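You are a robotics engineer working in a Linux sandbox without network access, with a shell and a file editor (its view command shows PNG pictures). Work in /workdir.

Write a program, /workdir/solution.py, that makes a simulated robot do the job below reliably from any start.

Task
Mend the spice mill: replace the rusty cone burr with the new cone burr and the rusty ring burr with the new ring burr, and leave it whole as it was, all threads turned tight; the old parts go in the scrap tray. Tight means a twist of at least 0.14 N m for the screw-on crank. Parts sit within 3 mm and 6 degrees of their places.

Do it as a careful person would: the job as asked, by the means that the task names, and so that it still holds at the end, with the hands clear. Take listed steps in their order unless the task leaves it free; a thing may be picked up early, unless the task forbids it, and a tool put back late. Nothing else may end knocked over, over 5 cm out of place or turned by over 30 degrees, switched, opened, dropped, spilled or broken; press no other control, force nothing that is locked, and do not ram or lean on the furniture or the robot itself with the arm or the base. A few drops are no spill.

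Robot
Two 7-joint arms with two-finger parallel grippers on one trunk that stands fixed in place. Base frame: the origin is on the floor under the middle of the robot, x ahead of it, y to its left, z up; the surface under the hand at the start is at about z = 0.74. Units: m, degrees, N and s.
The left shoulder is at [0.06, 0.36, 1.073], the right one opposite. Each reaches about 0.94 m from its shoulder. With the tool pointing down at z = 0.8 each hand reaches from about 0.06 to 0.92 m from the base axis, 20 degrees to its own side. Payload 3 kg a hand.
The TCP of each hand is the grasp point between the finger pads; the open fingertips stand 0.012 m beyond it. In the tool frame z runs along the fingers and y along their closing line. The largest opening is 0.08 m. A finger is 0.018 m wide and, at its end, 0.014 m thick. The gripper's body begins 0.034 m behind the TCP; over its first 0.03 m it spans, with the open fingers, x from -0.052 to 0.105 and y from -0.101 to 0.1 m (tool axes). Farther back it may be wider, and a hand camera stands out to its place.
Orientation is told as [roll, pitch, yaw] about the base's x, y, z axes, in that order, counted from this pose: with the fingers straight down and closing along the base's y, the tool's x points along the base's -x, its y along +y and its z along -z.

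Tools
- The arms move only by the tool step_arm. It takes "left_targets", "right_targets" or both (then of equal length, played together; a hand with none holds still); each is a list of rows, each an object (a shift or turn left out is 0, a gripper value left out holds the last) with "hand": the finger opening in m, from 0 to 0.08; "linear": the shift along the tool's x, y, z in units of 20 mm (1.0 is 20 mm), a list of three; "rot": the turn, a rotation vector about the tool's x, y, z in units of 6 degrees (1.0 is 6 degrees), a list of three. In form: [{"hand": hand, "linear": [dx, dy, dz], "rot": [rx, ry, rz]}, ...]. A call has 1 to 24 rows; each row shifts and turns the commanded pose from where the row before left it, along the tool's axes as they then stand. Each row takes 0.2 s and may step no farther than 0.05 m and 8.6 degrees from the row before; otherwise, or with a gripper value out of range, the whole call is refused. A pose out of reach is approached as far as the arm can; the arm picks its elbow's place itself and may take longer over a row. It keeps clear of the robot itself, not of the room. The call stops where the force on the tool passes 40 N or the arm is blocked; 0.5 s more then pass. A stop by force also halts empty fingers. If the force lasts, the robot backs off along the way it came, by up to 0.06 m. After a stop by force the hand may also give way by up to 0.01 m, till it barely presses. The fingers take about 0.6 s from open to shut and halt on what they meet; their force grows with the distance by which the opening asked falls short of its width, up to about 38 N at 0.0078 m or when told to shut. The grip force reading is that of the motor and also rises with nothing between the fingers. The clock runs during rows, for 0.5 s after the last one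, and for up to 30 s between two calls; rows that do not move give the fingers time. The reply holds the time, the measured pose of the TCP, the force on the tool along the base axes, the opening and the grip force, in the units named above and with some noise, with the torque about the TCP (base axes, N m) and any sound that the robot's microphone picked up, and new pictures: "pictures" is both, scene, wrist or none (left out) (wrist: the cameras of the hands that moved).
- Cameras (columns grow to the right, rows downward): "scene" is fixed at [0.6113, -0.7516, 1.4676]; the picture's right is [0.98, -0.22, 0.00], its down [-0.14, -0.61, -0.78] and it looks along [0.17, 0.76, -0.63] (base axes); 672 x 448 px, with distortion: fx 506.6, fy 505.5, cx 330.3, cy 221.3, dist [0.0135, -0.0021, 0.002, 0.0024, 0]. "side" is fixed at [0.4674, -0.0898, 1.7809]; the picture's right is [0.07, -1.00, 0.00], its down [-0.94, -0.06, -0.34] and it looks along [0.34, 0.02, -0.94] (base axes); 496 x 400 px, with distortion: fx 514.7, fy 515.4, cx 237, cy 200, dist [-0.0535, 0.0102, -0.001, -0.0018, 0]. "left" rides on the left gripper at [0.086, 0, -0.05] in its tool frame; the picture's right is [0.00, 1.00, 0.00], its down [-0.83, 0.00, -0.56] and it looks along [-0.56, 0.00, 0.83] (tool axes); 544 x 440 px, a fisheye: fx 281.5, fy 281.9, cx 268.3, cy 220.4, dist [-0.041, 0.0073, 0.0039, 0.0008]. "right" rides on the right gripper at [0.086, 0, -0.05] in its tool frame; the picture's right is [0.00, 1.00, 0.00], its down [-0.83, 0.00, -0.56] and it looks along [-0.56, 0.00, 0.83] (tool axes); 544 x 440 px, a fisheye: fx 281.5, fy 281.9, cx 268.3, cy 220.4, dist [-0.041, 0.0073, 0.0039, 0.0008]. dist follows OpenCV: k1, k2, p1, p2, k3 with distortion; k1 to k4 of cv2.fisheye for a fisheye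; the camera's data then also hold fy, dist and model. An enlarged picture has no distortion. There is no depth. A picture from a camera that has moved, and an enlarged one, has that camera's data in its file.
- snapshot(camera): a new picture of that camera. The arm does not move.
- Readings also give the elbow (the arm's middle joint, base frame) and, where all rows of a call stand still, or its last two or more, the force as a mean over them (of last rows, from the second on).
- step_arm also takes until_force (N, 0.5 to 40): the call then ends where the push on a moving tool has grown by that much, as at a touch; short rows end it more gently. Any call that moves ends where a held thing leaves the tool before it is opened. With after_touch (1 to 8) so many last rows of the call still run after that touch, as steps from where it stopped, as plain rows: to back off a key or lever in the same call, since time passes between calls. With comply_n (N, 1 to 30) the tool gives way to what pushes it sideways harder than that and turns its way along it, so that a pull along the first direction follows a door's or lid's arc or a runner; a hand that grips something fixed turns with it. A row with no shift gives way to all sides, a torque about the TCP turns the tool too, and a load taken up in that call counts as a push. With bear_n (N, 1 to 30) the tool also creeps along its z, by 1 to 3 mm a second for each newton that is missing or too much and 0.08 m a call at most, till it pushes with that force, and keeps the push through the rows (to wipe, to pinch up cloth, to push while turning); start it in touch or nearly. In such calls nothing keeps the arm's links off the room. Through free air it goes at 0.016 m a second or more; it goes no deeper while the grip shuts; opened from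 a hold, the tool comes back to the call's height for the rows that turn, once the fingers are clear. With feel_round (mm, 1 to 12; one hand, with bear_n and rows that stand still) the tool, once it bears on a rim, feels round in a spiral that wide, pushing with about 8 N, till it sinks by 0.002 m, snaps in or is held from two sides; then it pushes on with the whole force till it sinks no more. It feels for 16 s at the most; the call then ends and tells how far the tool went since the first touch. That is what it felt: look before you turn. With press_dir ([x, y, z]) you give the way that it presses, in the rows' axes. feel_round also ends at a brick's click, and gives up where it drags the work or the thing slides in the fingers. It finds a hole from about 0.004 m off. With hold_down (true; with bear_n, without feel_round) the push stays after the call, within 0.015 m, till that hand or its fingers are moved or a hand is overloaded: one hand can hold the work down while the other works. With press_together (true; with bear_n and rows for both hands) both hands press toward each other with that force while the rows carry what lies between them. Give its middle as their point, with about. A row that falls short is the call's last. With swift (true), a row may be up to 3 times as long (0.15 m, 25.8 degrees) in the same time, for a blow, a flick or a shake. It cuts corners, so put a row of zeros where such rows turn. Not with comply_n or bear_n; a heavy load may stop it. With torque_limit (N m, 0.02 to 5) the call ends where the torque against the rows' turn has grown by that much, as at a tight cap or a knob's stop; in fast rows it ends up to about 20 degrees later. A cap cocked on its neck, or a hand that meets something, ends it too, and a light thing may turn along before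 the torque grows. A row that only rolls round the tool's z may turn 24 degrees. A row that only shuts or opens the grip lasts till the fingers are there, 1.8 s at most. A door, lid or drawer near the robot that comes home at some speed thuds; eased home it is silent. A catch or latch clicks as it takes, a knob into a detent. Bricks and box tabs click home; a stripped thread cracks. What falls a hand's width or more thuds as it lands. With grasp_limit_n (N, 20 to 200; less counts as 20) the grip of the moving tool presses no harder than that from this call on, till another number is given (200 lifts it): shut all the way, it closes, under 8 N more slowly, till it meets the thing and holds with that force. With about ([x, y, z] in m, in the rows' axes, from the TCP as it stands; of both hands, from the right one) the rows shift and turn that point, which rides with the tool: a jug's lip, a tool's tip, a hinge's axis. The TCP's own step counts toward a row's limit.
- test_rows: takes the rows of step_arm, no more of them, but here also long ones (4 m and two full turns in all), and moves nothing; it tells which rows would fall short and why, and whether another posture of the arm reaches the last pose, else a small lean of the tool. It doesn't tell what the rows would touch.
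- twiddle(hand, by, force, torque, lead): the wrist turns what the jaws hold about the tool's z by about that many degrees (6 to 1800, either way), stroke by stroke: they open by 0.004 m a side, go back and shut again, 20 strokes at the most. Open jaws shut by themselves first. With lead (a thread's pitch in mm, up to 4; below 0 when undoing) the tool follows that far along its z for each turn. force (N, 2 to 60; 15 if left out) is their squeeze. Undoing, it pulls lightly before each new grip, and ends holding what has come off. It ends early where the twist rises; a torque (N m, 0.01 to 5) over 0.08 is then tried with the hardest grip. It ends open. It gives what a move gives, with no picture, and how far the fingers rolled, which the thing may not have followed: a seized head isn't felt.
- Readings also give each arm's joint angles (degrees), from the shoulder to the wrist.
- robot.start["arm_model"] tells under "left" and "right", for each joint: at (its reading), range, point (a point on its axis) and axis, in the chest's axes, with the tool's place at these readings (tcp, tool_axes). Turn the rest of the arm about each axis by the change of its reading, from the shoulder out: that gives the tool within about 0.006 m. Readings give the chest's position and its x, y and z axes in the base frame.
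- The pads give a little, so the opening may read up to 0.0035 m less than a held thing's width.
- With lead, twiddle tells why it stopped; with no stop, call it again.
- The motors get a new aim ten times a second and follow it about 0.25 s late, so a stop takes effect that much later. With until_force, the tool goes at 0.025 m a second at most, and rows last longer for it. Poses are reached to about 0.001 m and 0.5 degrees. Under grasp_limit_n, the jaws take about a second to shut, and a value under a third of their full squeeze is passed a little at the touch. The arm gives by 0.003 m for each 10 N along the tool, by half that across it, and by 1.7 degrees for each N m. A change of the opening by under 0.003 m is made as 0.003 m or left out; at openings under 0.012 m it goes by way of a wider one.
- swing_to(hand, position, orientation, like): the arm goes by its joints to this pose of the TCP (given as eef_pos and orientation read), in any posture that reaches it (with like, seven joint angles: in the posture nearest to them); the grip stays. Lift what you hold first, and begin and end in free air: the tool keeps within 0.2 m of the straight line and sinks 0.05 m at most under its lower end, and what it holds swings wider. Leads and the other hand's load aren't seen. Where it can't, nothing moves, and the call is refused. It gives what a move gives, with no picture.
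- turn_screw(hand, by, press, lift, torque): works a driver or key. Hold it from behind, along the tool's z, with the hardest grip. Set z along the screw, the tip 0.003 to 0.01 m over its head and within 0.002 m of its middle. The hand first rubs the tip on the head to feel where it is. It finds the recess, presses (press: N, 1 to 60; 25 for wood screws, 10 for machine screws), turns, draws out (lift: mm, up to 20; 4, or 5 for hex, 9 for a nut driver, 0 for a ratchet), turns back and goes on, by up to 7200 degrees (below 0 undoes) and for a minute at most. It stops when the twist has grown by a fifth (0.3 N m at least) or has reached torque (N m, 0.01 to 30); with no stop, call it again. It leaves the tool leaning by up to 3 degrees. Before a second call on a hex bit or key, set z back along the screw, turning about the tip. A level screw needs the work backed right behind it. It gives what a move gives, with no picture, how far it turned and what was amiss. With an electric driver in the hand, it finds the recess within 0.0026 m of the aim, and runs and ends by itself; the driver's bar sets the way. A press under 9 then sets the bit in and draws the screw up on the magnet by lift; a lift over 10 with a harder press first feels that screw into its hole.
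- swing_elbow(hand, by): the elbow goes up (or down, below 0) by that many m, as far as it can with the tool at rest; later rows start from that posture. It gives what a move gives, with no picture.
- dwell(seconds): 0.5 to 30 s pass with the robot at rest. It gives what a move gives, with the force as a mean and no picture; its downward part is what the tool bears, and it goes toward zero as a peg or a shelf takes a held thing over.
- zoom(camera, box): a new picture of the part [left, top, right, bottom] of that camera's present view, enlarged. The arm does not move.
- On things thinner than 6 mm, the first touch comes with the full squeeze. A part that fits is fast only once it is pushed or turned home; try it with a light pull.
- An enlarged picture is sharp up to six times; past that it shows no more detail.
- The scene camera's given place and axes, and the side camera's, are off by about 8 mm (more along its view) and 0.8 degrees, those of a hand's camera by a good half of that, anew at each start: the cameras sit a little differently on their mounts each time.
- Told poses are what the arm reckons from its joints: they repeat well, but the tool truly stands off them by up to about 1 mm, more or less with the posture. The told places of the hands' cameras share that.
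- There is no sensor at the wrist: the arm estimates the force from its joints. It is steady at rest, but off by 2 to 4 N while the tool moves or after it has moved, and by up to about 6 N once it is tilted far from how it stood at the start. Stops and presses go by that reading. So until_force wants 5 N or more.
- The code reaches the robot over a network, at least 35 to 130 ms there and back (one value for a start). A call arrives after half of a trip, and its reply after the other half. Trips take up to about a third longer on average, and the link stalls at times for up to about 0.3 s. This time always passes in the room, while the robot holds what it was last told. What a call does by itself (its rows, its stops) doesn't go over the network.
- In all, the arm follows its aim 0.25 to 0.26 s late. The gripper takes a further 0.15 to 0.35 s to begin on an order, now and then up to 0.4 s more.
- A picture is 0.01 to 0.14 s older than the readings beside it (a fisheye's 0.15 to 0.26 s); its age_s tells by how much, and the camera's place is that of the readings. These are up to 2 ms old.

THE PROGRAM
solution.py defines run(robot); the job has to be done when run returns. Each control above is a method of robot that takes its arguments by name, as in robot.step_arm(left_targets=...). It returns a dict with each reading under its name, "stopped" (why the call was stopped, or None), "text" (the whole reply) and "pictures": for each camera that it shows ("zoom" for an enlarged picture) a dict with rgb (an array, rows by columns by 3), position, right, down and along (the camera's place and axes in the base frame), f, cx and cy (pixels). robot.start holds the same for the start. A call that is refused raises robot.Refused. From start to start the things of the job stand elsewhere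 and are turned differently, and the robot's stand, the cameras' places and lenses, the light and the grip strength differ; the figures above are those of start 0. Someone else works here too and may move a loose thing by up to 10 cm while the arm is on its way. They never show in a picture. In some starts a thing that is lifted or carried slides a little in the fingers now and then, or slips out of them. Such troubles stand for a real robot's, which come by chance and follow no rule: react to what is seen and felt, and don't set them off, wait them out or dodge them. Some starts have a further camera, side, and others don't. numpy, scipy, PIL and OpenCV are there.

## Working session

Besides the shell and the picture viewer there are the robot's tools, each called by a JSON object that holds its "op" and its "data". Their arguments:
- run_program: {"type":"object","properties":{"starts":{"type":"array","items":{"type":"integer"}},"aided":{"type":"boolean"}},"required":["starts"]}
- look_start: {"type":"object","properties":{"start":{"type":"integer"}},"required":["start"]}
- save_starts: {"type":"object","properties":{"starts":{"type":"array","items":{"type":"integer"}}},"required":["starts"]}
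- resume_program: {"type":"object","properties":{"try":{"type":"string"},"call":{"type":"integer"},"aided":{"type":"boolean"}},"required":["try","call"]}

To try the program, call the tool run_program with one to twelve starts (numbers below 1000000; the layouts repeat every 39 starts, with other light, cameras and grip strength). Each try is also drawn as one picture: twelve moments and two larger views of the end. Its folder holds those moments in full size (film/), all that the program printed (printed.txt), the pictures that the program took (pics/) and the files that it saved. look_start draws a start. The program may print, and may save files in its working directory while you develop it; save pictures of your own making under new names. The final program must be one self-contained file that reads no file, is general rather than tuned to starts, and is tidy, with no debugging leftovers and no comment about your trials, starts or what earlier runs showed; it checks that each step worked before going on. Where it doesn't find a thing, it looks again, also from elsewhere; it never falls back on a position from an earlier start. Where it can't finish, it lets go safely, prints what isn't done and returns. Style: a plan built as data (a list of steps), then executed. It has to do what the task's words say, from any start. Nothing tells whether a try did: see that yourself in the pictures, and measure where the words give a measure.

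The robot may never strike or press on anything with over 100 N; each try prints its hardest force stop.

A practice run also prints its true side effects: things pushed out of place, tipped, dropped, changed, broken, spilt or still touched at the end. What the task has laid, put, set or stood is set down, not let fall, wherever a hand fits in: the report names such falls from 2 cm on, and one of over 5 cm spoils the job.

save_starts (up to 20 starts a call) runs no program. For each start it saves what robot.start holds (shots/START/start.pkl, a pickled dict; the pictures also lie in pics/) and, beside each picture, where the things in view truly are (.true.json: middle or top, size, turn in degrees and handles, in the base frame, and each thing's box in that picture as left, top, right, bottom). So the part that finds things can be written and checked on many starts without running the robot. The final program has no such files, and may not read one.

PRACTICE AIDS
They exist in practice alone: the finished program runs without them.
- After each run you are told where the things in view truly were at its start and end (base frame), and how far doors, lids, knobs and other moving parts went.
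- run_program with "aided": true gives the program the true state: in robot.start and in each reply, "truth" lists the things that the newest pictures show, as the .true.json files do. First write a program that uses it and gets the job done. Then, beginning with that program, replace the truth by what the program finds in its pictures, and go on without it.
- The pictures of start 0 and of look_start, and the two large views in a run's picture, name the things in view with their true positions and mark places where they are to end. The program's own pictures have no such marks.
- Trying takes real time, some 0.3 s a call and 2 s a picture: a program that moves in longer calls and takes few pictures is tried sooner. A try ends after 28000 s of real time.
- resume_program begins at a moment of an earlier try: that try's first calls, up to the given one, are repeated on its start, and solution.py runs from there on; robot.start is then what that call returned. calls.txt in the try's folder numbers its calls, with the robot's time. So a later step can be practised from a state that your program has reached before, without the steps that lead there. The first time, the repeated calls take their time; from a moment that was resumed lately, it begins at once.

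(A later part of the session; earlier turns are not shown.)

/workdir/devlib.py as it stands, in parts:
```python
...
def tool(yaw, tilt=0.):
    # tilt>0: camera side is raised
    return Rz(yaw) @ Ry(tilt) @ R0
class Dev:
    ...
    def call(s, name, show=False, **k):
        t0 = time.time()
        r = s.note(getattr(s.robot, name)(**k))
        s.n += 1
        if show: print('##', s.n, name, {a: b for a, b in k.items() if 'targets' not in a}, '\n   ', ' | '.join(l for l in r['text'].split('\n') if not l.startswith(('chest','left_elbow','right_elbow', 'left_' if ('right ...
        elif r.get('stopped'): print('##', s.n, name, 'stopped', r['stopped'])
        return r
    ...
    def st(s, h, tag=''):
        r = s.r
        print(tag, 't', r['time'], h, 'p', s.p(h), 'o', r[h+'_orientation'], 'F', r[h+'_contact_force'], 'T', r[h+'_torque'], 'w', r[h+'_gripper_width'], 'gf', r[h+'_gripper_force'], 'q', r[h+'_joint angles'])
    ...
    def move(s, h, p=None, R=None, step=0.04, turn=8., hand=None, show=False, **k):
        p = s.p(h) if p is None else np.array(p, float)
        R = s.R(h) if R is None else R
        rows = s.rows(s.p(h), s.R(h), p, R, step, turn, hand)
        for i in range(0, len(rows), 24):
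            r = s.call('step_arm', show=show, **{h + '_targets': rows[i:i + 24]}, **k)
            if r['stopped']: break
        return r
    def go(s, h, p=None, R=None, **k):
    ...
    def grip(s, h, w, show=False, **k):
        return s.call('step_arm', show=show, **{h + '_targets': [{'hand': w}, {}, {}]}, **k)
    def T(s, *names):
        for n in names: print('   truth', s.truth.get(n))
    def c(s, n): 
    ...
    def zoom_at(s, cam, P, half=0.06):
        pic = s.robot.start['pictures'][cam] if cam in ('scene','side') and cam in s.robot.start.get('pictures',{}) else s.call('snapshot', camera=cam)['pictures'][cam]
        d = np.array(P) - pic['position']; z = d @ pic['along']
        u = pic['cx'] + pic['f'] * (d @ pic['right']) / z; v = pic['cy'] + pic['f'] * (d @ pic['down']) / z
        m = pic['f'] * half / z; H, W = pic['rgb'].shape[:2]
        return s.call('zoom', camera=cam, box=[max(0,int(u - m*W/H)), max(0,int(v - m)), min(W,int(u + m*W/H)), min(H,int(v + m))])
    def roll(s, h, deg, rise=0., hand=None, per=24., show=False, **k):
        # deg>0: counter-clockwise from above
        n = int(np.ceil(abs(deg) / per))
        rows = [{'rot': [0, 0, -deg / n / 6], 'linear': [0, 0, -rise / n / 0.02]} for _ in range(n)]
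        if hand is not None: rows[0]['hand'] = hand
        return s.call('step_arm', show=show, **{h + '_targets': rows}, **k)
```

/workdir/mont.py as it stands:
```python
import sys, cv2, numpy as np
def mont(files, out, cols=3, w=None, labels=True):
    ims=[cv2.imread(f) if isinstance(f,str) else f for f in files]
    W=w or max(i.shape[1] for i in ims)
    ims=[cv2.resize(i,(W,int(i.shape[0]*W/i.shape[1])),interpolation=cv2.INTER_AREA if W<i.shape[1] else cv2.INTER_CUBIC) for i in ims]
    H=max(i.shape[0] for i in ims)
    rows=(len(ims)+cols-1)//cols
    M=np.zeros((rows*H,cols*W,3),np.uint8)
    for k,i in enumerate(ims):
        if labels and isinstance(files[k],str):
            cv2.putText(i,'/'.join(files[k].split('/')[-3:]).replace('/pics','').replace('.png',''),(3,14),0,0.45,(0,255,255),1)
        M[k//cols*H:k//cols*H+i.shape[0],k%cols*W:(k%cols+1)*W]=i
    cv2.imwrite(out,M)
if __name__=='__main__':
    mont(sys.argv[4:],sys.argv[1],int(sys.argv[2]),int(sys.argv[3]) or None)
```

```bash
cd /workdir; python3 - <<'EOF'
s=open('devlib.py').read()
s+='''
    def wz(s, h, P, half=0.05):
        # zoom of wrist camera around world point P
        p, R = s.p(h), s.R(h)
        C = p + R @ np.array([0.086, 0, -0.05])
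        A = R @ np.array([[0, 1, 0], [-0.8275, 0, -0.5615], [-0.5615, 0, 0.8275]]).T
        x = A.T @ (np.array(P) - C); r = np.linalg.norm(x)
        th = np.arccos(x[2] / r); k = th * (1 - 0.041 * th**2 + 0.0073 * th**4) / max(np.hypot(x[0], x[1]), 1e-9)
        u, v = 268.3 + 281.5 * k * x[0], 220.4 + 281.9 * k * x[1]
        m = 281.5 * half / r
        box=[max(0,int(u - m*544/440)), max(0,int(v - m)), min(544,int(u + m*544/440)), min(440,int(v + m))]
        return s.call('zoom', camera=h, box=box)
'''
s=s.replace("def T(s, *names):\n        for n in names: print('   truth', s.truth.get(n))","def T(s, *names):\n        for n in names: print('   truth', n, {k:v for k,v in s.truth.get(n,{}).items() if k not in ('name','size')})")
open('devlib.py','w').write(s)
EOF
cat > e4.py <<'EOF'
def run(robot):
    d = Dev(robot); h='right'
    c = np.array([0.623,-0.059,0.917])
    d.move(h, d.p(h)+[0,0,0.03], step=0.01); d.st(h)
    d.wz(h, d.p(h)+[0,0,-0.01], 0.04)
    d.roll(h, -230); d.st(h)
    d.call('dwell', seconds=0.5); d.st(h)
    d.call('dwell', seconds=0.5); d.st(h)
    d.wz(h, [c[0],c[1],0.9], 0.06)
    d.move(h, [0.45,-0.30,0.96], tool(0)); d.st(h)
    d.move(h, [0.45,-0.30,0.775], tool(0)); d.st(h)
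    d.move(h, [0.45,-0.30,0.755], tool(0), step=0.002, until_force=6); d.st(h)
    d.grip(h, 0.04)
    d.move(h, [0.45,-0.30,0.96], tool(0)); d.st(h)
    d.wz(h, [0.45,-0.30,0.75], 0.08); d.T('screw-on crank')
    d.move(h, [c[0],c[1],1.0], tool(77)); d.st(h)
    d.wz(h, [c[0],c[1],0.89], 0.06)
    d.zoom_at('scene', [c[0],c[1],0.87], 0.06)
    d.go(h, [c[0],c[1],0.92], tool(77), hand=0.036); d.st(h)
    d.go(h, [c[0],c[1],0.892], tool(77), step=0.005); d.st(h)
    d.grip(h, 0.0); d.st(h)
    d.move(h, d.p(h)+[0,0,0.012], step=0.002, until_force=8); d.st(h,'pull')
    d.zoom_at('scene', [c[0],c[1],0.87], 0.06); d.T('hopper','spice mill','rusty ring burr')
EOF
cat devlib.py e4.py > solution.py; tail -3 runs/005_start8/calls.txt
```

```text
94 115.8 s snapshot
95 115.9 s snapshot
96 115.9 s zoom
```

{"op": "resume_program", "data": {"try": "runs/005_start8", "call": 95, "aided": true}}

```text
start 8: the program ran to its end; ended at 143 s after 23 calls; force stops 0; side effects: cm hopper is still touched; picture: runs/006_start8/film.png
truly, at the start (base frame, m): spice mill middle [0.62, -0.058, 0.824], turned -103.0 degrees; new cone burr middle [0.745, -0.002, 0.761], turned -82.0 degrees; new ring burr middle [0.587, -0.221, 0.752], turned -161.0 degrees; hopper middle [0.623, -0.059, 0.865], turned -103.0 degrees; screw-on crank middle [0.653, -0.066, 0.915], turned -103.0 degrees; rusty cone burr middle [0.623, -0.059, 0.849], turned -103.0 degrees; rusty ring burr middle [0.623, -0.059, 0.84], turned -103.0 degrees; scrap top [0.675, 0.22, 0.744], turned -90.0 degrees
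truly, at the end (base frame, m): spice mill middle [0.62, -0.058, 0.824], turned -103.0 degrees; new cone burr middle [0.745, -0.002, 0.761], turned -82.0 degrees; new ring burr middle [0.587, -0.221, 0.752], turned -161.0 degrees; hopper middle [0.624, -0.059, 0.877], turned -103.0 degrees; screw-on crank middle [0.478, -0.308, 0.759], turned -105.0 degrees; rusty cone burr middle [0.623, -0.059, 0.849], turned -103.0 degrees; rusty ring burr middle [0.623, -0.059, 0.84], turned -103.0 degrees; scrap top [0.675, 0.22, 0.744], turned -90.0 degrees; scrap tray middle [0.675, 0.22, 0.752], turned -90.0 degrees; leaflet middle [0.956, -0.13, 0.873], turned -81.0 degrees
p [ 0.6237 -0.0589  0.9586] o [-0.1, 0.2, 0.1] F [-3.1, 1.8, 0.3] T [-0.22, -0.18, -0.02] w 0.0269 gf 37.9 q [16.5, 22.9, 12.8, 105.0, -6.2, 53.0, 32.0]
 t 122.2 right p [ 0.6237 -0.059   0.9586] o [-0.1, 0.2, 0.1] F [-3.1, 1.7, 0.3] T [-0.22, -0.19, -0.02] w 0.0269 gf 38.1 q [16.5, 22.9, 12.8, 105.0, -6.2, 53.0, 32.0]
 t 124.4 right p [ 0.45   -0.3004  0.9595] o [-0.1, 0.2, 0.0] F [-2.0, 1.2, -2.1] T [-0.18, -0.08, -0.05] w 0.0269 gf 38.0 q [4.5, -16.3, 4.3, 154.7, 1.8, 41.7, 7.4]
 t 125.9 right p [ 0.4507 -0.3005  0.7755] o [0.3, -0.1, 0.0] F [-3.7, 1.2, -0.9] T [-0.15, -0.21, 0.0] w 0.0269 gf 37.9 q [5.2, 17.1, 2.5, 154.9, -3.5, 7.9, 11.0]
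## 9 step_arm stopped stopped in row 9 (right hand): the force on the tool changed by as much as was asked; the commanded pose now lies on the row's line, as far along as the tool got
 t 128.4 right p [ 0.4501 -0.2997  0.761 ] o [0.2, -0.1, 0.0] F [-2.3, 0.5, 1.1] T [-0.23, -0.2, 0.07] w 0.0269 gf 38.4 q [6.0, 20.0, 1.8, 154.2, -3.9, 5.7, 11.5]
 t 131.5 right p [ 0.4501 -0.3008  0.9596] o [0.4, -0.1, 0.1] F [-1.3, 0.1, -2.9] T [-0.07, -0.09, -0.07] w 0.0399 gf 0.1 q [5.6, -16.5, 3.1, 155.0, 1.9, 41.3, 7.1]
   truth screw-on crank {'centre': [0.478, -0.308, 0.759], 'yaw': -105.0, 'tilt': 0, 'foot_top_z': [0.74, 0.778]}
 t 134.1 right p [ 0.6224 -0.0589  0.9996] o [0.2, 0.2, 77.1] F [-2.9, -2.1, -0.5] T [0.19, -0.34, -0.05] w 0.0399 gf 0.0 q [16.7, 19.9, 12.8, 103.0, -5.1, 58.0, -45.7]
   corr 0.75 0.41
 t 135.9 right p [ 0.623 -0.059  0.92 ] o [0.2, 0.1, 77.0] F [-1.4, 0.3, 2.0] T [-0.16, -0.18, 0.01] w 0.0357 gf 0.0 q [17.0, 26.0, 12.1, 106.5, -7.0, 48.5, -44.4]
   corr 0.5 0.22
   corr 0.41 0.5
 t 139.2 right p [ 0.6231 -0.0588  0.8916] o [0.2, 0.1, 77.0] F [-0.7, 0.9, 0.6] T [-0.14, -0.04, 0.0] w 0.0357 gf 0.1 q [17.3, 28.7, 11.7, 106.9, -7.8, 45.4, -43.9]
 t 140.8 right p [ 0.623  -0.0589  0.8926] o [0.3, 0.1, 77.0] F [-0.5, 1.2, 0.6] T [-0.09, 0.0, -0.07] w 0.0217 gf 37.6 q [17.3, 28.6, 11.7, 106.8, -7.7, 45.6, -43.9]
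pull t 142.7 right p [ 0.6241 -0.0591  0.9043] o [0.2, 0.1, 77.0] F [-1.7, 0.2, -2.3] T [-0.16, -0.11, -0.19] w 0.0217 gf 37.9 q [17.1, 27.6, 11.9, 106.5, -7.5, 46.9, -44.1]
   truth hopper {'centre': [0.624, -0.059, 0.877], 'yaw': -103.0, 'tilt': 0, 'foot_top_z': [0.846, 0.908]}
   truth spice mill {'centre': [0.62, -0.058, 0.824], 'yaw': -103.0, 'tilt': 0, 'foot_top_z': [0.74, 0.908]}
   truth rusty ring burr {'centre': [0.623, -0.059, 0.84], 'yaw': -103.0, 'tilt': 0, 'foot_top_z': [0.828, 0.852]}
```

```bash
cd /workdir; cat runs/006*/printed.txt; ls runs/006*/pics | tail -20;  python3 mont.py m1.png 3 640 $(ls runs/006*/pics/*zoom.png | tail -6)
```

```text
 t 117.2 right p [ 0.6232 -0.0595  0.9586] o [0.0, 0.0, -129.8] F [-2.1, -1.2, -1.6] T [0.05, -0.18, -0.11] w 0.0269 gf 38.2 q [-16.1, 32.6, 50.6, 104.0, -29.5, 57.6, -183.7]
 t 120.1 right p [ 0.6235 -0.0589  0.9597] o [-0.1, 0.1, 0.5] F [-3.3, 0.8, 0.4] T [-0.15, -0.14, -0.01] w 0.0269 gf 38.5 q [16.4, 22.8, 12.9, 105.1, -6.2, 52.9, 31.6]
 t 121.1 right p [ 0.6237 -0.0589  0.9586] o [-0.1, 0.2, 0.1] F [-3.1, 1.8, 0.3] T [-0.22, -0.18, -0.02] w 0.0269 gf 37.9 q [16.5, 22.9, 12.8, 105.0, -6.2, 53.0, 32.0]
 t 122.2 right p [ 0.6237 -0.059   0.9586] o [-0.1, 0.2, 0.1] F [-3.1, 1.7, 0.3] T [-0.22, -0.19, -0.02] w 0.0269 gf 38.1 q [16.5, 22.9, 12.8, 105.0, -6.2, 53.0, 32.0]
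 t 124.4 right p [ 0.45   -0.3004  0.9595] o [-0.1, 0.2, 0.0] F [-2.0, 1.2, -2.1] T [-0.18, -0.08, -0.05] w 0.0269 gf 38.0 q [4.5, -16.3, 4.3, 154.7, 1.8, 41.7, 7.4]
 t 125.9 right p [ 0.4507 -0.3005  0.7755] o [0.3, -0.1, 0.0] F [-3.7, 1.2, -0.9] T [-0.15, -0.21, 0.0] w 0.0269 gf 37.9 q [5.2, 17.1, 2.5, 154.9, -3.5, 7.9, 11.0]
## 9 step_arm stopped stopped in row 9 (right hand): the force on the tool changed by as much as was asked; the commanded pose now lies on the row's line, as far along as the tool got
 t 128.4 right p [ 0.4501 -0.2997  0.761 ] o [0.2, -0.1, 0.0] F [-2.3, 0.5, 1.1] T [-0.23, -0.2, 0.07] w 0.0269 gf 38.4 q [6.0, 20.0, 1.8, 154.2, -3.9, 5.7, 11.5]
 t 131.5 right p [ 0.4501 -0.3008  0.9596] o [0.4, -0.1, 0.1] F [-1.3, 0.1, -2.9] T [-0.07, -0.09, -0.07] w 0.0399 gf 0.1 q [5.6, -16.5, 3.1, 155.0, 1.9, 41.3, 7.1]
   truth screw-on crank {'centre': [0.478, -0.308, 0.759], 'yaw': -105.0, 'tilt': 0, 'foot_top_z': [0.74, 0.778]}
 t 134.1 right p [ 0.6224 -0.0589  0.9996] o [0.2, 0.2, 77.1] F [-2.9, -2.1, -0.5] T [0.19, -0.34, -0.05] w 0.0399 gf 0.0 q [16.7, 19.9, 12.8, 103.0, -5.1, 58.0, -45.7]
   corr 0.75 0.41
 t 135.9 right p [ 0.623 -0.059  0.92 ] o [0.2, 0.1, 77.0] F [-1.4, 0.3, 2.0] T [-0.16, -0.18, 0.01] w 0.0357 gf 0.0 q [17.0, 26.0, 12.1, 106.5, -7.0, 48.5, -44.4]
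   corr 0.5 0.22
   corr 0.41 0.5
 t 139.2 right p [ 0.6231 -0.0588  0.8916] o [0.2, 0.1, 77.0] F [-0.7, 0.9, 0.6] T [-0.14, -0.04, 0.0] w 0.0357 gf 0.1 q [17.3, 28.7, 11.7, 106.9, -7.8, 45.4, -43.9]
 t 140.8 right p [ 0.623  -0.0589  0.8926] o [0.3, 0.1, 77.0] F [-0.5, 1.2, 0.6] T [-0.09, 0.0, -0.07] w 0.0217 gf 37.6 q [17.3, 28.6, 11.7, 106.8, -7.7, 45.6, -43.9]
pull t 142.7 right p [ 0.6241 -0.0591  0.9043] o [0.2, 0.1, 77.0] F [-1.7, 0.2, -2.3] T [-0.16, -0.11, -0.19] w 0.0217 gf 37.9 q [17.1, 27.6, 11.9, 106.5, -7.5, 46.9, -44.1]
   truth hopper {'centre': [0.624, -0.059, 0.877], 'yaw': -103.0, 'tilt': 0, 'foot_top_z': [0.846, 0.908]}
   truth spice mill {'centre': [0.62, -0.058, 0.824], 'yaw': -103.0, 'tilt': 0, 'foot_top_z': [0.74, 0.908]}
   truth rusty ring burr {'centre': [0.623, -0.059, 0.84], 'yaw': -103.0, 'tilt': 0, 'foot_top_z': [0.828, 0.852]}
116_scene.json
116_scene.png
118_zoom.json
118_zoom.png
123_zoom.json
123_zoom.png
130_zoom.json
130_zoom.png
132_zoom.json
132_zoom.png
133_zoom.json
133_zoom.png
142_zoom.json
142_zoom.png
```

View /workdir/m1.png

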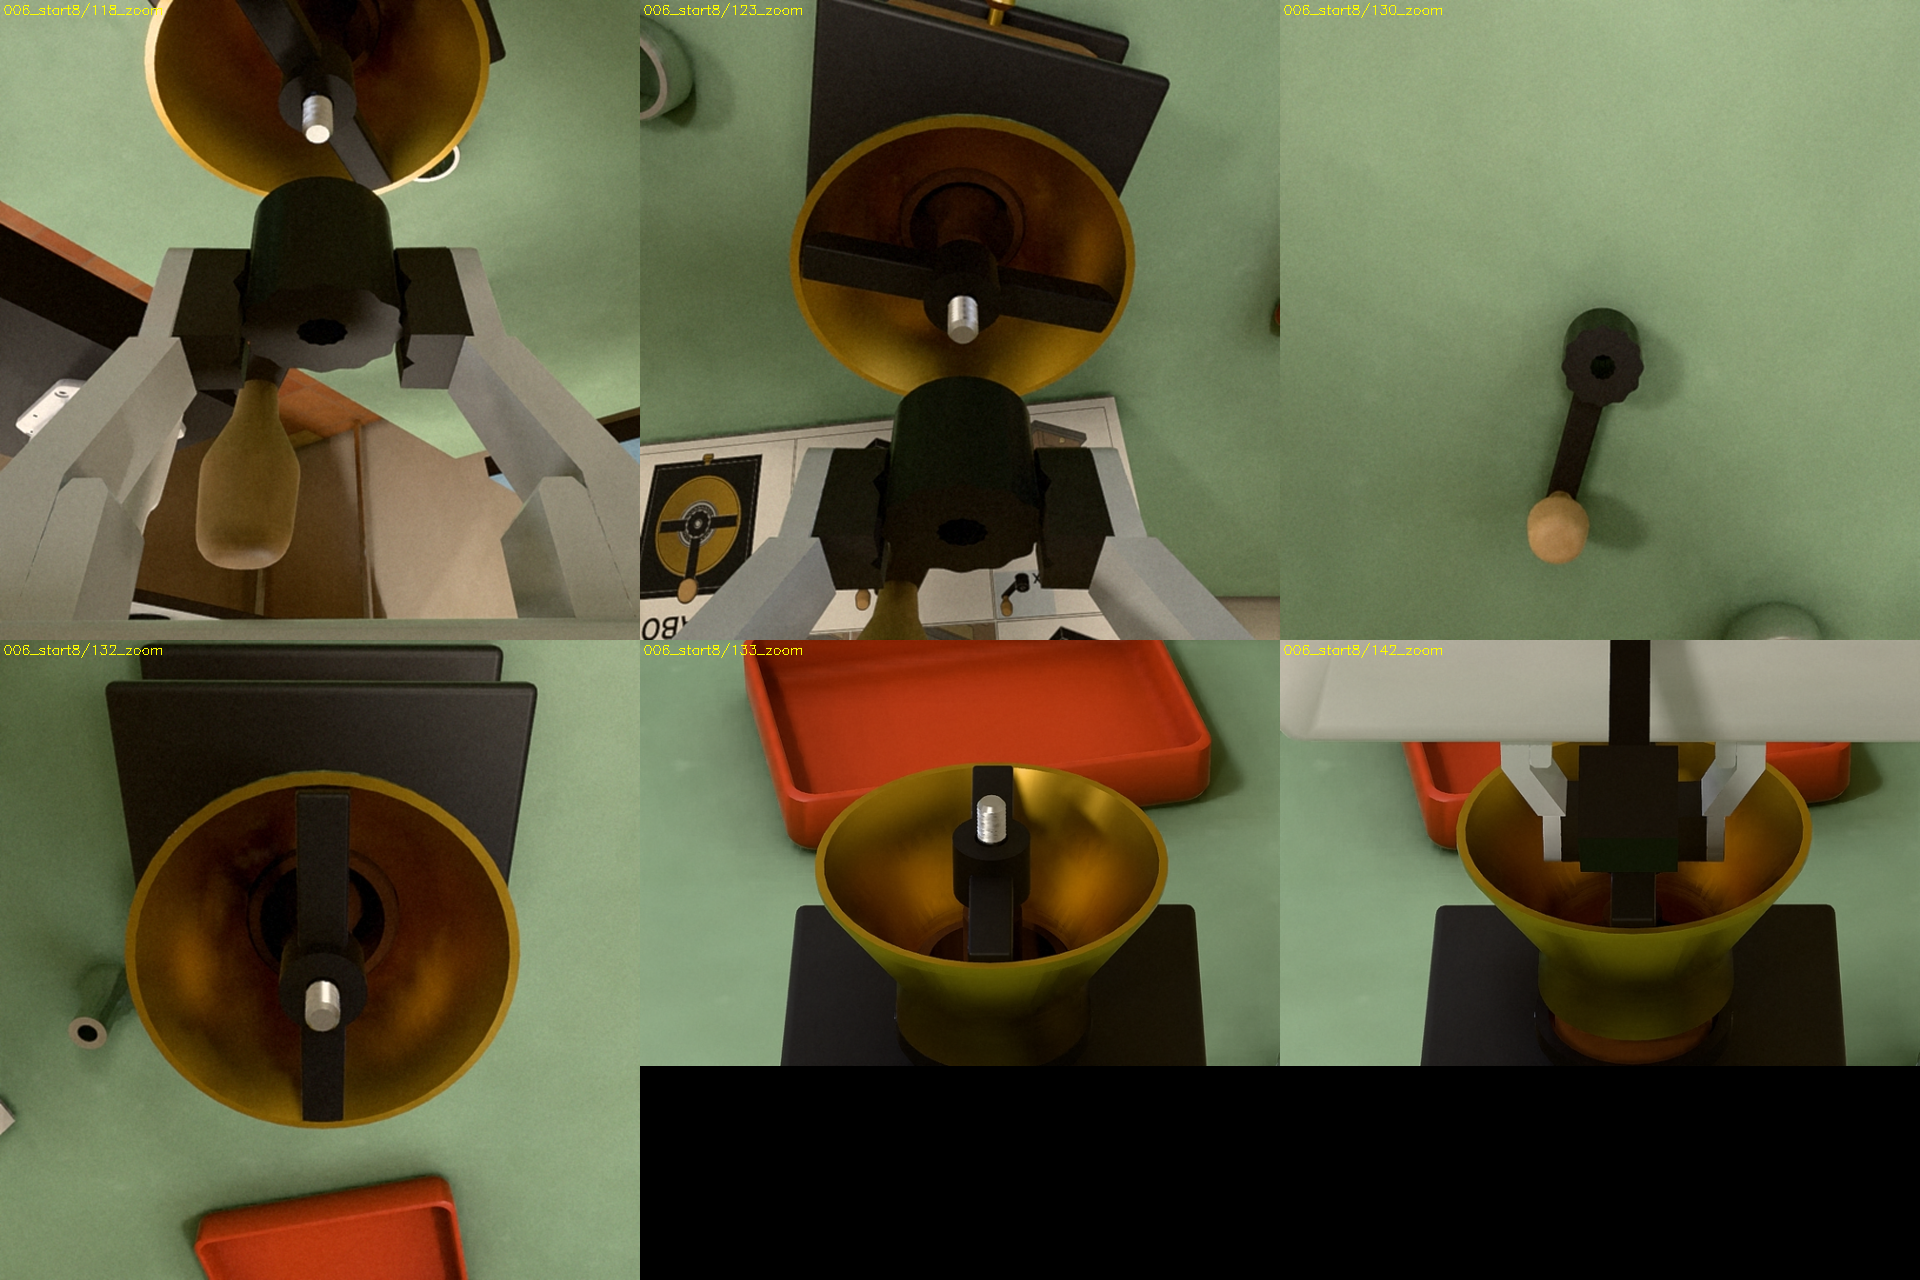

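```bash
cd /workdir; tail -2 runs/006_start8/calls.txt; cat > e5.py <<'EOF'
def run(robot):
    d = Dev(robot); h='right'
    c = np.array([0.623,-0.059,0.917])
    d.move(h, [c[0],c[1],0.99], step=0.02); d.st(h)
    d.wz(h, [c[0],c[1],0.95], 0.07)
    d.zoom_at('scene', [c[0],c[1],0.89], 0.07)
    d.move(h, [0.60,-0.40,0.99]); d.st(h)
    d.move(h, [0.60,-0.40,0.81]); d.st(h)
    d.move(h, [0.60,-0.40,0.79], step=0.002, until_force=6); d.st(h)
    d.grip(h, 0.036)
    d.move(h, [0.60,-0.40,0.96]); d.st(h)
    d.wz(h, [0.60,-0.40,0.78], 0.08); d.T('hopper')
    R = tool(167,45)
    d.move(h, [c[0],c[1],0.98], tool(167,0), hand=0.07); d.st(h)
    d.wz(h, [c[0],c[1],0.87], 0.06)
    d.move(h, [c[0],c[1],0.95], R); d.st(h)
    d.wz(h, [c[0],c[1],0.87], 0.04)
    d.zoom_at('scene', [c[0],c[1],0.93], 0.12)
    d.move(h, [c[0],c[1],0.88], R, step=0.01, until_force=8); d.st(h)
    d.go(h, [c[0],c[1],0.850], R, step=0.004, until_force=8); d.st(h)
    d.zoom_at('scene', [c[0],c[1],0.87], 0.08)
    d.grip(h, 0.0); d.st(h)
    d.wz(h, [c[0],c[1],0.86], 0.04)
    d.move(h, d.p(h)+[0,0,0.012], step=0.002, until_force=8); d.st(h,'pull')
    d.zoom_at('scene', [c[0],c[1],0.87], 0.06); d.T('spice mill','rusty ring burr','rusty cone burr')
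    d.move(h, [c[0],c[1],0.94], step=0.01, until_force=8); d.st(h,'lift')
    d.wz(h, [c[0],c[1],0.93], 0.04)
    d.zoom_at('scene', [c[0],c[1],0.89], 0.07); d.T('spice mill','rusty ring burr','rusty cone burr')
EOF
cat devlib.py e5.py > solution.py
```

```text
117 142.7 s step_arm
118 142.8 s zoom
```

{"op": "resume_program", "data": {"try": "runs/006_start8", "call": 117, "aided": true}}

```text
start 8: the program ran to its end; ended at 174 s after 31 calls; force stops 0; side effects: cm ring worn is still touched; picture: runs/007_start8/film.png
truly, at the start (base frame, m): spice mill middle [0.62, -0.058, 0.824], turned -103.0 degrees; new cone burr middle [0.745, -0.002, 0.761], turned -82.0 degrees; new ring burr middle [0.587, -0.221, 0.752], turned -161.0 degrees; hopper middle [0.623, -0.059, 0.865], turned -103.0 degrees; screw-on crank middle [0.653, -0.066, 0.915], turned -103.0 degrees; rusty cone burr middle [0.623, -0.059, 0.849], turned -103.0 degrees; rusty ring burr middle [0.623, -0.059, 0.84], turned -103.0 degrees; scrap top [0.675, 0.22, 0.744], turned -90.0 degrees
truly, at the end (base frame, m): spice mill middle [0.62, -0.058, 0.824], turned -103.0 degrees; new cone burr middle [0.745, -0.002, 0.761], turned -82.0 degrees; new ring burr middle [0.587, -0.221, 0.752], turned -161.0 degrees; hopper middle [0.601, -0.4, 0.771], turned -103.0 degrees; screw-on crank middle [0.478, -0.308, 0.759], turned -105.0 degrees; rusty cone burr middle [0.623, -0.059, 0.849], turned -103.0 degrees; rusty ring burr middle [0.624, -0.061, 0.93], turned -103.0 degrees; scrap top [0.675, 0.22, 0.744], turned -90.0 degrees; scrap tray middle [0.675, 0.22, 0.752], turned -90.0 degrees; leaflet middle [0.956, -0.13, 0.873], turned -81.0 degrees
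(right hand): the force on the tool changed by as much as was asked; the commanded pose now lies on the row's line, as far along as the tool got
 t 150.4 right p [ 0.6009 -0.3998  0.7985] o [0.2, 0.1, 77.0] F [-2.7, -0.3, 2.3] T [-0.02, -0.25, -0.01] w 0.0217 gf 38.0 q [-5.2, 26.8, 0.9, 127.9, -1.2, 25.4, -80.3]
 t 153.7 right p [ 0.5989 -0.3999  0.9598] o [0.2, 0.1, 77.0] F [-0.9, 0.8, 0.3] T [-0.12, -0.05, -0.1] w 0.0357 gf 0.0 q [-6.1, 7.1, 1.9, 127.2, -0.5, 45.9, -80.9]
   truth hopper {'centre': [0.601, -0.4, 0.771], 'yaw': -103.0, 'tilt': 0, 'foot_top_z': [0.74, 0.802]}
 t 156.8 right p [ 0.6231 -0.0584  0.9795] o [0.3, -0.1, 167.0] F [-2.1, 0.4, -0.1] T [-0.16, -0.28, -0.05] w 0.0696 gf 0.1 q [8.6, 22.3, 21.8, 103.9, -10.0, 55.9, -132.4]
 t 158.6 right p [ 0.6239 -0.0596  0.95  ] o [-0.6, 45.3, 166.4] F [-2.0, 1.4, 1.7] T [-0.54, -0.12, -0.18] w 0.0696 gf 0.0 q [28.8, 17.6, 1.6, 120.4, -80.5, 29.9, -67.3]
 t 162.2 right p [ 0.6223 -0.0592  0.8803] o [0.0, 45.2, 167.1] F [-2.2, 2.8, 1.2] T [-0.52, -0.1, -0.22] w 0.0696 gf 0.0 q [29.9, 25.8, 0.3, 118.0, -90.3, 29.2, -56.3]
   corr 0.61 0.32
   corr 0.73 0.21
 t 165.9 right p [ 0.6223 -0.0597  0.8499] o [0.6, 44.7, 167.5] F [-1.8, 0.7, 0.7] T [-0.41, -0.09, -0.15] w 0.0696 gf 0.0 q [30.2, 29.6, 0.0, 116.4, -92.8, 29.1, -53.2]
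 t 167.6 right p [ 0.6223 -0.0595  0.8501] o [0.7, 45.1, 167.5] F [-1.9, 2.0, 2.3] T [-0.51, -0.08, -0.21] w 0.0455 gf 37.8 q [30.4, 29.6, 0.0, 116.4, -93.4, 29.4, -52.6]
pull t 169.6 right p [ 0.6222 -0.059   0.8623] o [0.7, 45.2, 167.5] F [-3.9, 3.3, -0.1] T [-0.63, -0.2, -0.31] w 0.0455 gf 38.0 q [30.3, 28.0, 0.2, 117.1, -92.0, 29.5, -54.3]
   truth spice mill {'centre': [0.62, -0.058, 0.824], 'yaw': -103.0, 'tilt': 0, 'foot_top_z': [0.74, 0.908]}
   truth rusty ring burr {'centre': [0.623, -0.06, 0.852], 'yaw': -103.0, 'tilt': 0, 'foot_top_z': [0.84, 0.864]}
   truth rusty cone burr {'centre': [0.623, -0.059, 0.849], 'yaw': -103.0, 'tilt': 0, 'foot_top_z': [0.828, 0.87]}
lift t 173.4 right p [ 0.6234 -0.0605  0.9397] o [0.7, 45.2, 167.4] F [-1.6, 0.5, -0.9] T [-0.47, -0.12, -0.22] w 0.0455 gf 37.9 q [28.7, 18.7, 1.8, 120.2, -81.4, 30.3, -66.8]
   truth spice mill {'centre': [0.62, -0.058, 0.824], 'yaw': -103.0, 'tilt': 0, 'foot_top_z': [0.74, 0.908]}
   truth rusty ring burr {'centre': [0.624, -0.061, 0.93], 'yaw': -103.0, 'tilt': 0, 'foot_top_z': [0.917, 0.942]}
   truth rusty cone burr {'centre': [0.623, -0.059, 0.849], 'yaw': -103.0, 'tilt': 0, 'foot_top_z': [0.828, 0.87]}
```

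```bash
cd /workdir; cat runs/007*/printed.txt; python3 mont.py m1.png 4 500 $(ls runs/007*/pics/*zoom.png | tail -11)
```

```text
 t 144.2 right p [ 0.6222 -0.0591  0.99  ] o [0.2, 0.1, 77.0] F [-3.7, 0.5, -1.3] T [-0.09, -0.36, -0.15] w 0.0217 gf 38.2 q [16.2, 20.5, 13.2, 103.7, -5.4, 56.7, -45.4]
 t 146.8 right p [ 0.5992 -0.4005  0.9909] o [0.2, 0.1, 77.0] F [-2.8, 1.6, -2.6] T [-0.26, -0.31, -0.03] w 0.0217 gf 38.1 q [-5.1, 4.4, 0.8, 125.7, -0.1, 50.1, -81.2]
 t 148.3 right p [ 0.6011 -0.3996  0.8093] o [0.0, 0.1, 77.0] F [-3.3, 1.0, -2.7] T [-0.09, -0.35, -0.07] w 0.0217 gf 38.0 q [-5.2, 25.3, 0.9, 128.2, -1.1, 26.5, -80.4]
## 7 step_arm stopped stopped in row 8 (right hand): the force on the tool changed by as much as was asked; the commanded pose now lies on the row's line, as far along as the tool got
 t 150.4 right p [ 0.6009 -0.3998  0.7985] o [0.2, 0.1, 77.0] F [-2.7, -0.3, 2.3] T [-0.02, -0.25, -0.01] w 0.0217 gf 38.0 q [-5.2, 26.8, 0.9, 127.9, -1.2, 25.4, -80.3]
 t 153.7 right p [ 0.5989 -0.3999  0.9598] o [0.2, 0.1, 77.0] F [-0.9, 0.8, 0.3] T [-0.12, -0.05, -0.1] w 0.0357 gf 0.0 q [-6.1, 7.1, 1.9, 127.2, -0.5, 45.9, -80.9]
   truth hopper {'centre': [0.601, -0.4, 0.771], 'yaw': -103.0, 'tilt': 0, 'foot_top_z': [0.74, 0.802]}
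 t 156.8 right p [ 0.6231 -0.0584  0.9795] o [0.3, -0.1, 167.0] F [-2.1, 0.4, -0.1] T [-0.16, -0.28, -0.05] w 0.0696 gf 0.1 q [8.6, 22.3, 21.8, 103.9, -10.0, 55.9, -132.4]
 t 158.6 right p [ 0.6239 -0.0596  0.95  ] o [-0.6, 45.3, 166.4] F [-2.0, 1.4, 1.7] T [-0.54, -0.12, -0.18] w 0.0696 gf 0.0 q [28.8, 17.6, 1.6, 120.4, -80.5, 29.9, -67.3]
 t 162.2 right p [ 0.6223 -0.0592  0.8803] o [0.0, 45.2, 167.1] F [-2.2, 2.8, 1.2] T [-0.52, -0.1, -0.22] w 0.0696 gf 0.0 q [29.9, 25.8, 0.3, 118.0, -90.3, 29.2, -56.3]
   corr 0.61 0.32
   corr 0.73 0.21
 t 165.9 right p [ 0.6223 -0.0597  0.8499] o [0.6, 44.7, 167.5] F [-1.8, 0.7, 0.7] T [-0.41, -0.09, -0.15] w 0.0696 gf 0.0 q [30.2, 29.6, 0.0, 116.4, -92.8, 29.1, -53.2]
 t 167.6 right p [ 0.6223 -0.0595  0.8501] o [0.7, 45.1, 167.5] F [-1.9, 2.0, 2.3] T [-0.51, -0.08, -0.21] w 0.0455 gf 37.8 q [30.4, 29.6, 0.0, 116.4, -93.4, 29.4, -52.6]
pull t 169.6 right p [ 0.6222 -0.059   0.8623] o [0.7, 45.2, 167.5] F [-3.9, 3.3, -0.1] T [-0.63, -0.2, -0.31] w 0.0455 gf 38.0 q [30.3, 28.0, 0.2, 117.1, -92.0, 29.5, -54.3]
   truth spice mill {'centre': [0.62, -0.058, 0.824], 'yaw': -103.0, 'tilt': 0, 'foot_top_z': [0.74, 0.908]}
   truth rusty ring burr {'centre': [0.623, -0.06, 0.852], 'yaw': -103.0, 'tilt': 0, 'foot_top_z': [0.84, 0.864]}
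   truth rusty cone burr {'centre': [0.623, -0.059, 0.849], 'yaw': -103.0, 'tilt': 0, 'foot_top_z': [0.828, 0.87]}
lift t 173.4 right p [ 0.6234 -0.0605  0.9397] o [0.7, 45.2, 167.4] F [-1.6, 0.5, -0.9] T [-0.47, -0.12, -0.22] w 0.0455 gf 37.9 q [28.7, 18.7, 1.8, 120.2, -81.4, 30.3, -66.8]
   truth spice mill {'centre': [0.62, -0.058, 0.824], 'yaw': -103.0, 'tilt': 0, 'foot_top_z': [0.74, 0.908]}
   truth rusty ring burr {'centre': [0.624, -0.061, 0.93], 'yaw': -103.0, 'tilt': 0, 'foot_top_z': [0.917, 0.942]}
   truth rusty cone burr {'centre': [0.623, -0.059, 0.849], 'yaw': -103.0, 'tilt': 0, 'foot_top_z': [0.828, 0.87]}
```

View /workdir/m1.png

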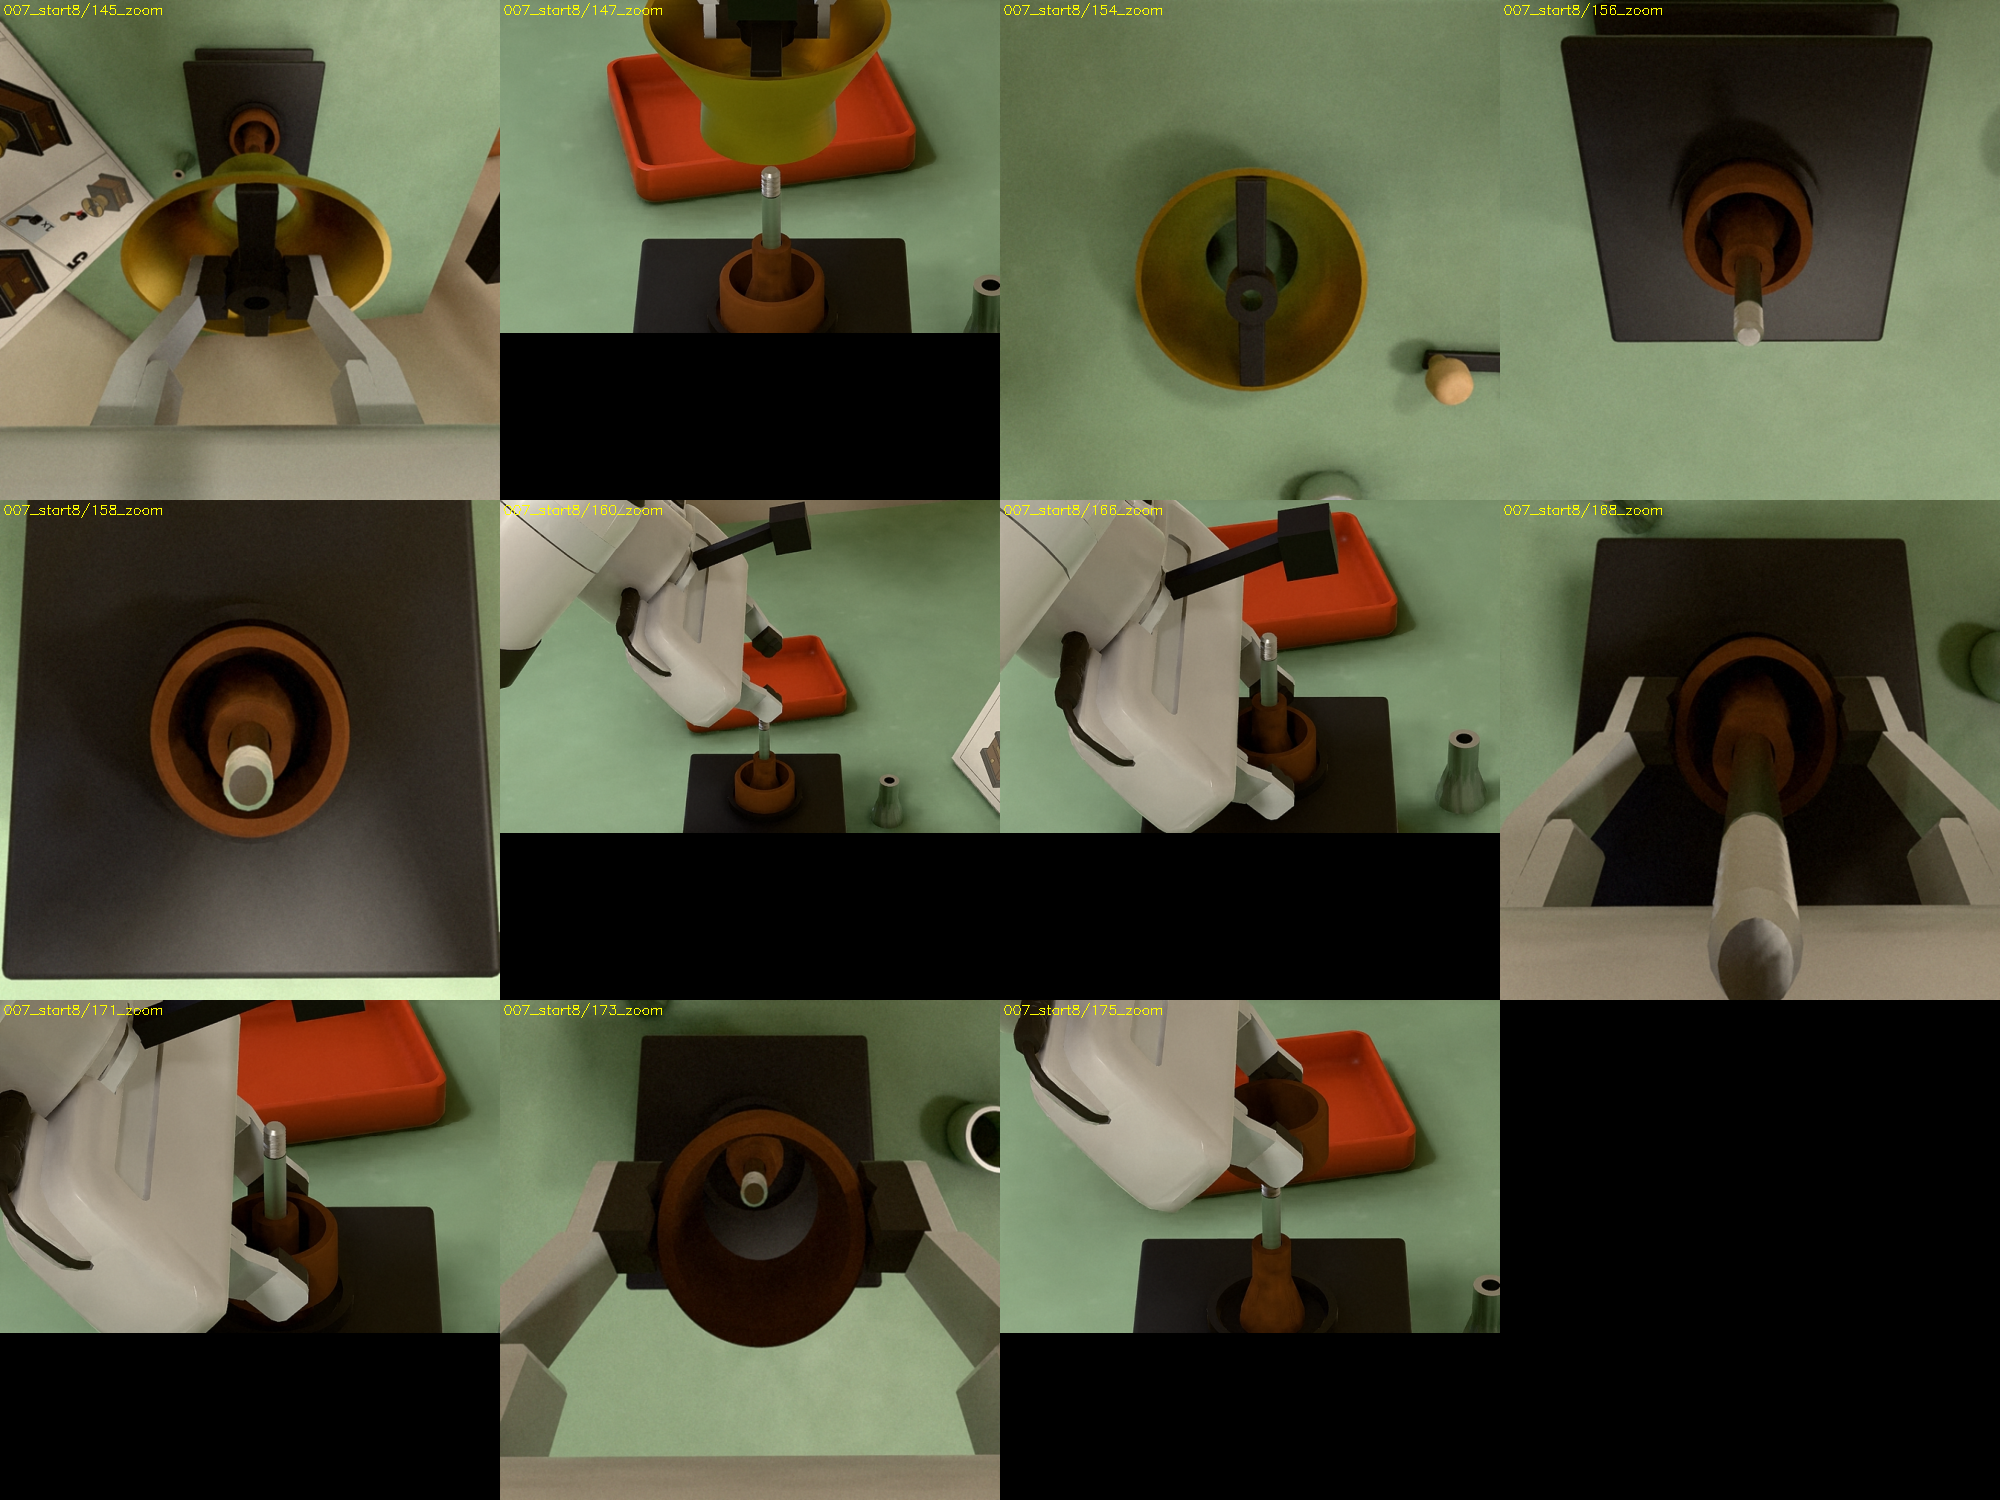

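```bash
cd /workdir; python3 -c "
import cv2,glob
for f in sorted(glob.glob('runs/007*/pics/*zoom.png'))[-11:]: print(f, cv2.imread(f).shape, open(f[:-3]+'json').read()[-70:])
"; cat > e6.py <<'EOF'
def run(robot):
    d = Dev(robot); out=[]
    c = d.c('hopper')
    def keep(tag, h, r):
        for k,p in r['pictures'].items():
            out.append(dict(tag=tag, hand=h, cam=k, pic=p, p=d.p(h), R=d.R(h), w=d.r[h+'_gripper_width'], q=d.r[h+'_joint angles']))
    def mv(h,p,yaw,tilt,frm):
        # explicit yaw path
        p0=d.p(h); n=int(np.ceil(max(np.linalg.norm(np.array(p)-p0)/0.045, np.hypot(yaw-frm[0],tilt-frm[1])/8.3,1)))
        rows=[]; R=d.R(h); pp=p0
        for i in range(1,n+1):
            R1=tool(frm[0]+(yaw-frm[0])*i/n, frm[1]+(tilt-frm[1])*i/n); p1=p0+(np.array(p)-p0)*i/n
            rows+=d.rows(pp,R,p1,R1,0.05,8.59); pp,R=p1,R1
        rows+=[{},{}]
        for i in range(0,len(rows),24): d.call('step_arm', **{h+'_targets':rows[i:i+24]})
    for h,s in (('right',1),('left',-1)):
        o='left' if h=='right' else 'right'
        d.move(o,[0.42,s*0.42,1.1],tool(0))
        cur=(0,0)
        views=[((-0.05,0,1.10),0,0),((0,0,0.97),0,0),((0,0,0.97),s*80,0),((0,0,0.97),s*160,0),((0,0,0.98),s*140,45),((0,0,0.97),-s*50,0)]
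        for k,(off,yaw,tilt) in enumerate(views):
            mv(h,[c[0]+off[0],c[1]+off[1],off[2]],yaw,tilt,cur); cur=(yaw,tilt)
            keep('rim',h,d.wz(h,[c[0],c[1],0.888],0.06))
        mv(h,[0.45,-s*0.35,0.95],0,0,cur)
        keep('fing',h,d.call('zoom',camera=h,box=[60,240,476,440]))
        keep('fing',h,d.call('snapshot',camera=h))
        d.grip(h,0.02)
        keep('fing',h,d.call('zoom',camera=h,box=[170,290,366,440]))
    pickle.dump(dict(out=out,truth=d.truth),open('views.pkl','wb'))
EOF
cat devlib.py e6.py > solution.py
```

```text
runs/007_start8/pics/145_zoom.png (544, 544, 3) .5459, -0.8287], "f": 233.3, "cx": 278.4, "cy": 190.4, "age_s": 0.184}
runs/007_start8/pics/147_zoom.png (448, 672, 3) 7969, -0.5733], "f": 2787.1, "cx": 413.7, "cy": 213.9, "age_s": 0.084}
runs/007_start8/pics/154_zoom.png (544, 544, 3) .5464, -0.8283], "f": 549.1, "cx": 279.6, "cy": 436.4, "age_s": 0.171}
runs/007_start8/pics/156_zoom.png (544, 544, 3) 0.1241, -0.826], "f": 574.4, "cx": 272.6, "cy": 345.6, "age_s": 0.172}
runs/007_start8/pics/158_zoom.png (544, 544, 3) .0382, -0.9816], "f": 832.1, "cx": 273.0, "cy": -51.1, "age_s": 0.181}
runs/007_start8/pics/160_zoom.png (448, 672, 3) 7969, -0.5733], "f": 1588.6, "cx": 383.2, "cy": 280.4, "age_s": 0.104}
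runs/007_start8/pics/166_zoom.png (448, 672, 3) 7969, -0.5733], "f": 2480.5, "cx": 405.2, "cy": 169.9, "age_s": 0.102}
runs/007_start8/pics/168_zoom.png (544, 544, 3) -0.0511, -0.982], "f": 314.5, "cx": 277.4, "cy": 75.1, "age_s": 0.185}
runs/007_start8/pics/171_zoom.png (448, 672, 3) 7969, -0.5733], "f": 3300.6, "cx": 427.8, "cy": 151.8, "age_s": 0.077}
runs/007_start8/pics/173_zoom.png (544, 544, 3) -0.051, -0.9819], "f": 404.8, "cx": 283.2, "cy": 24.2, "age_s": 0.167}
runs/007_start8/pics/175_zoom.png (448, 672, 3) 7969, -0.5733], "f": 2787.1, "cx": 413.7, "cy": 213.9, "age_s": 0.089}
```

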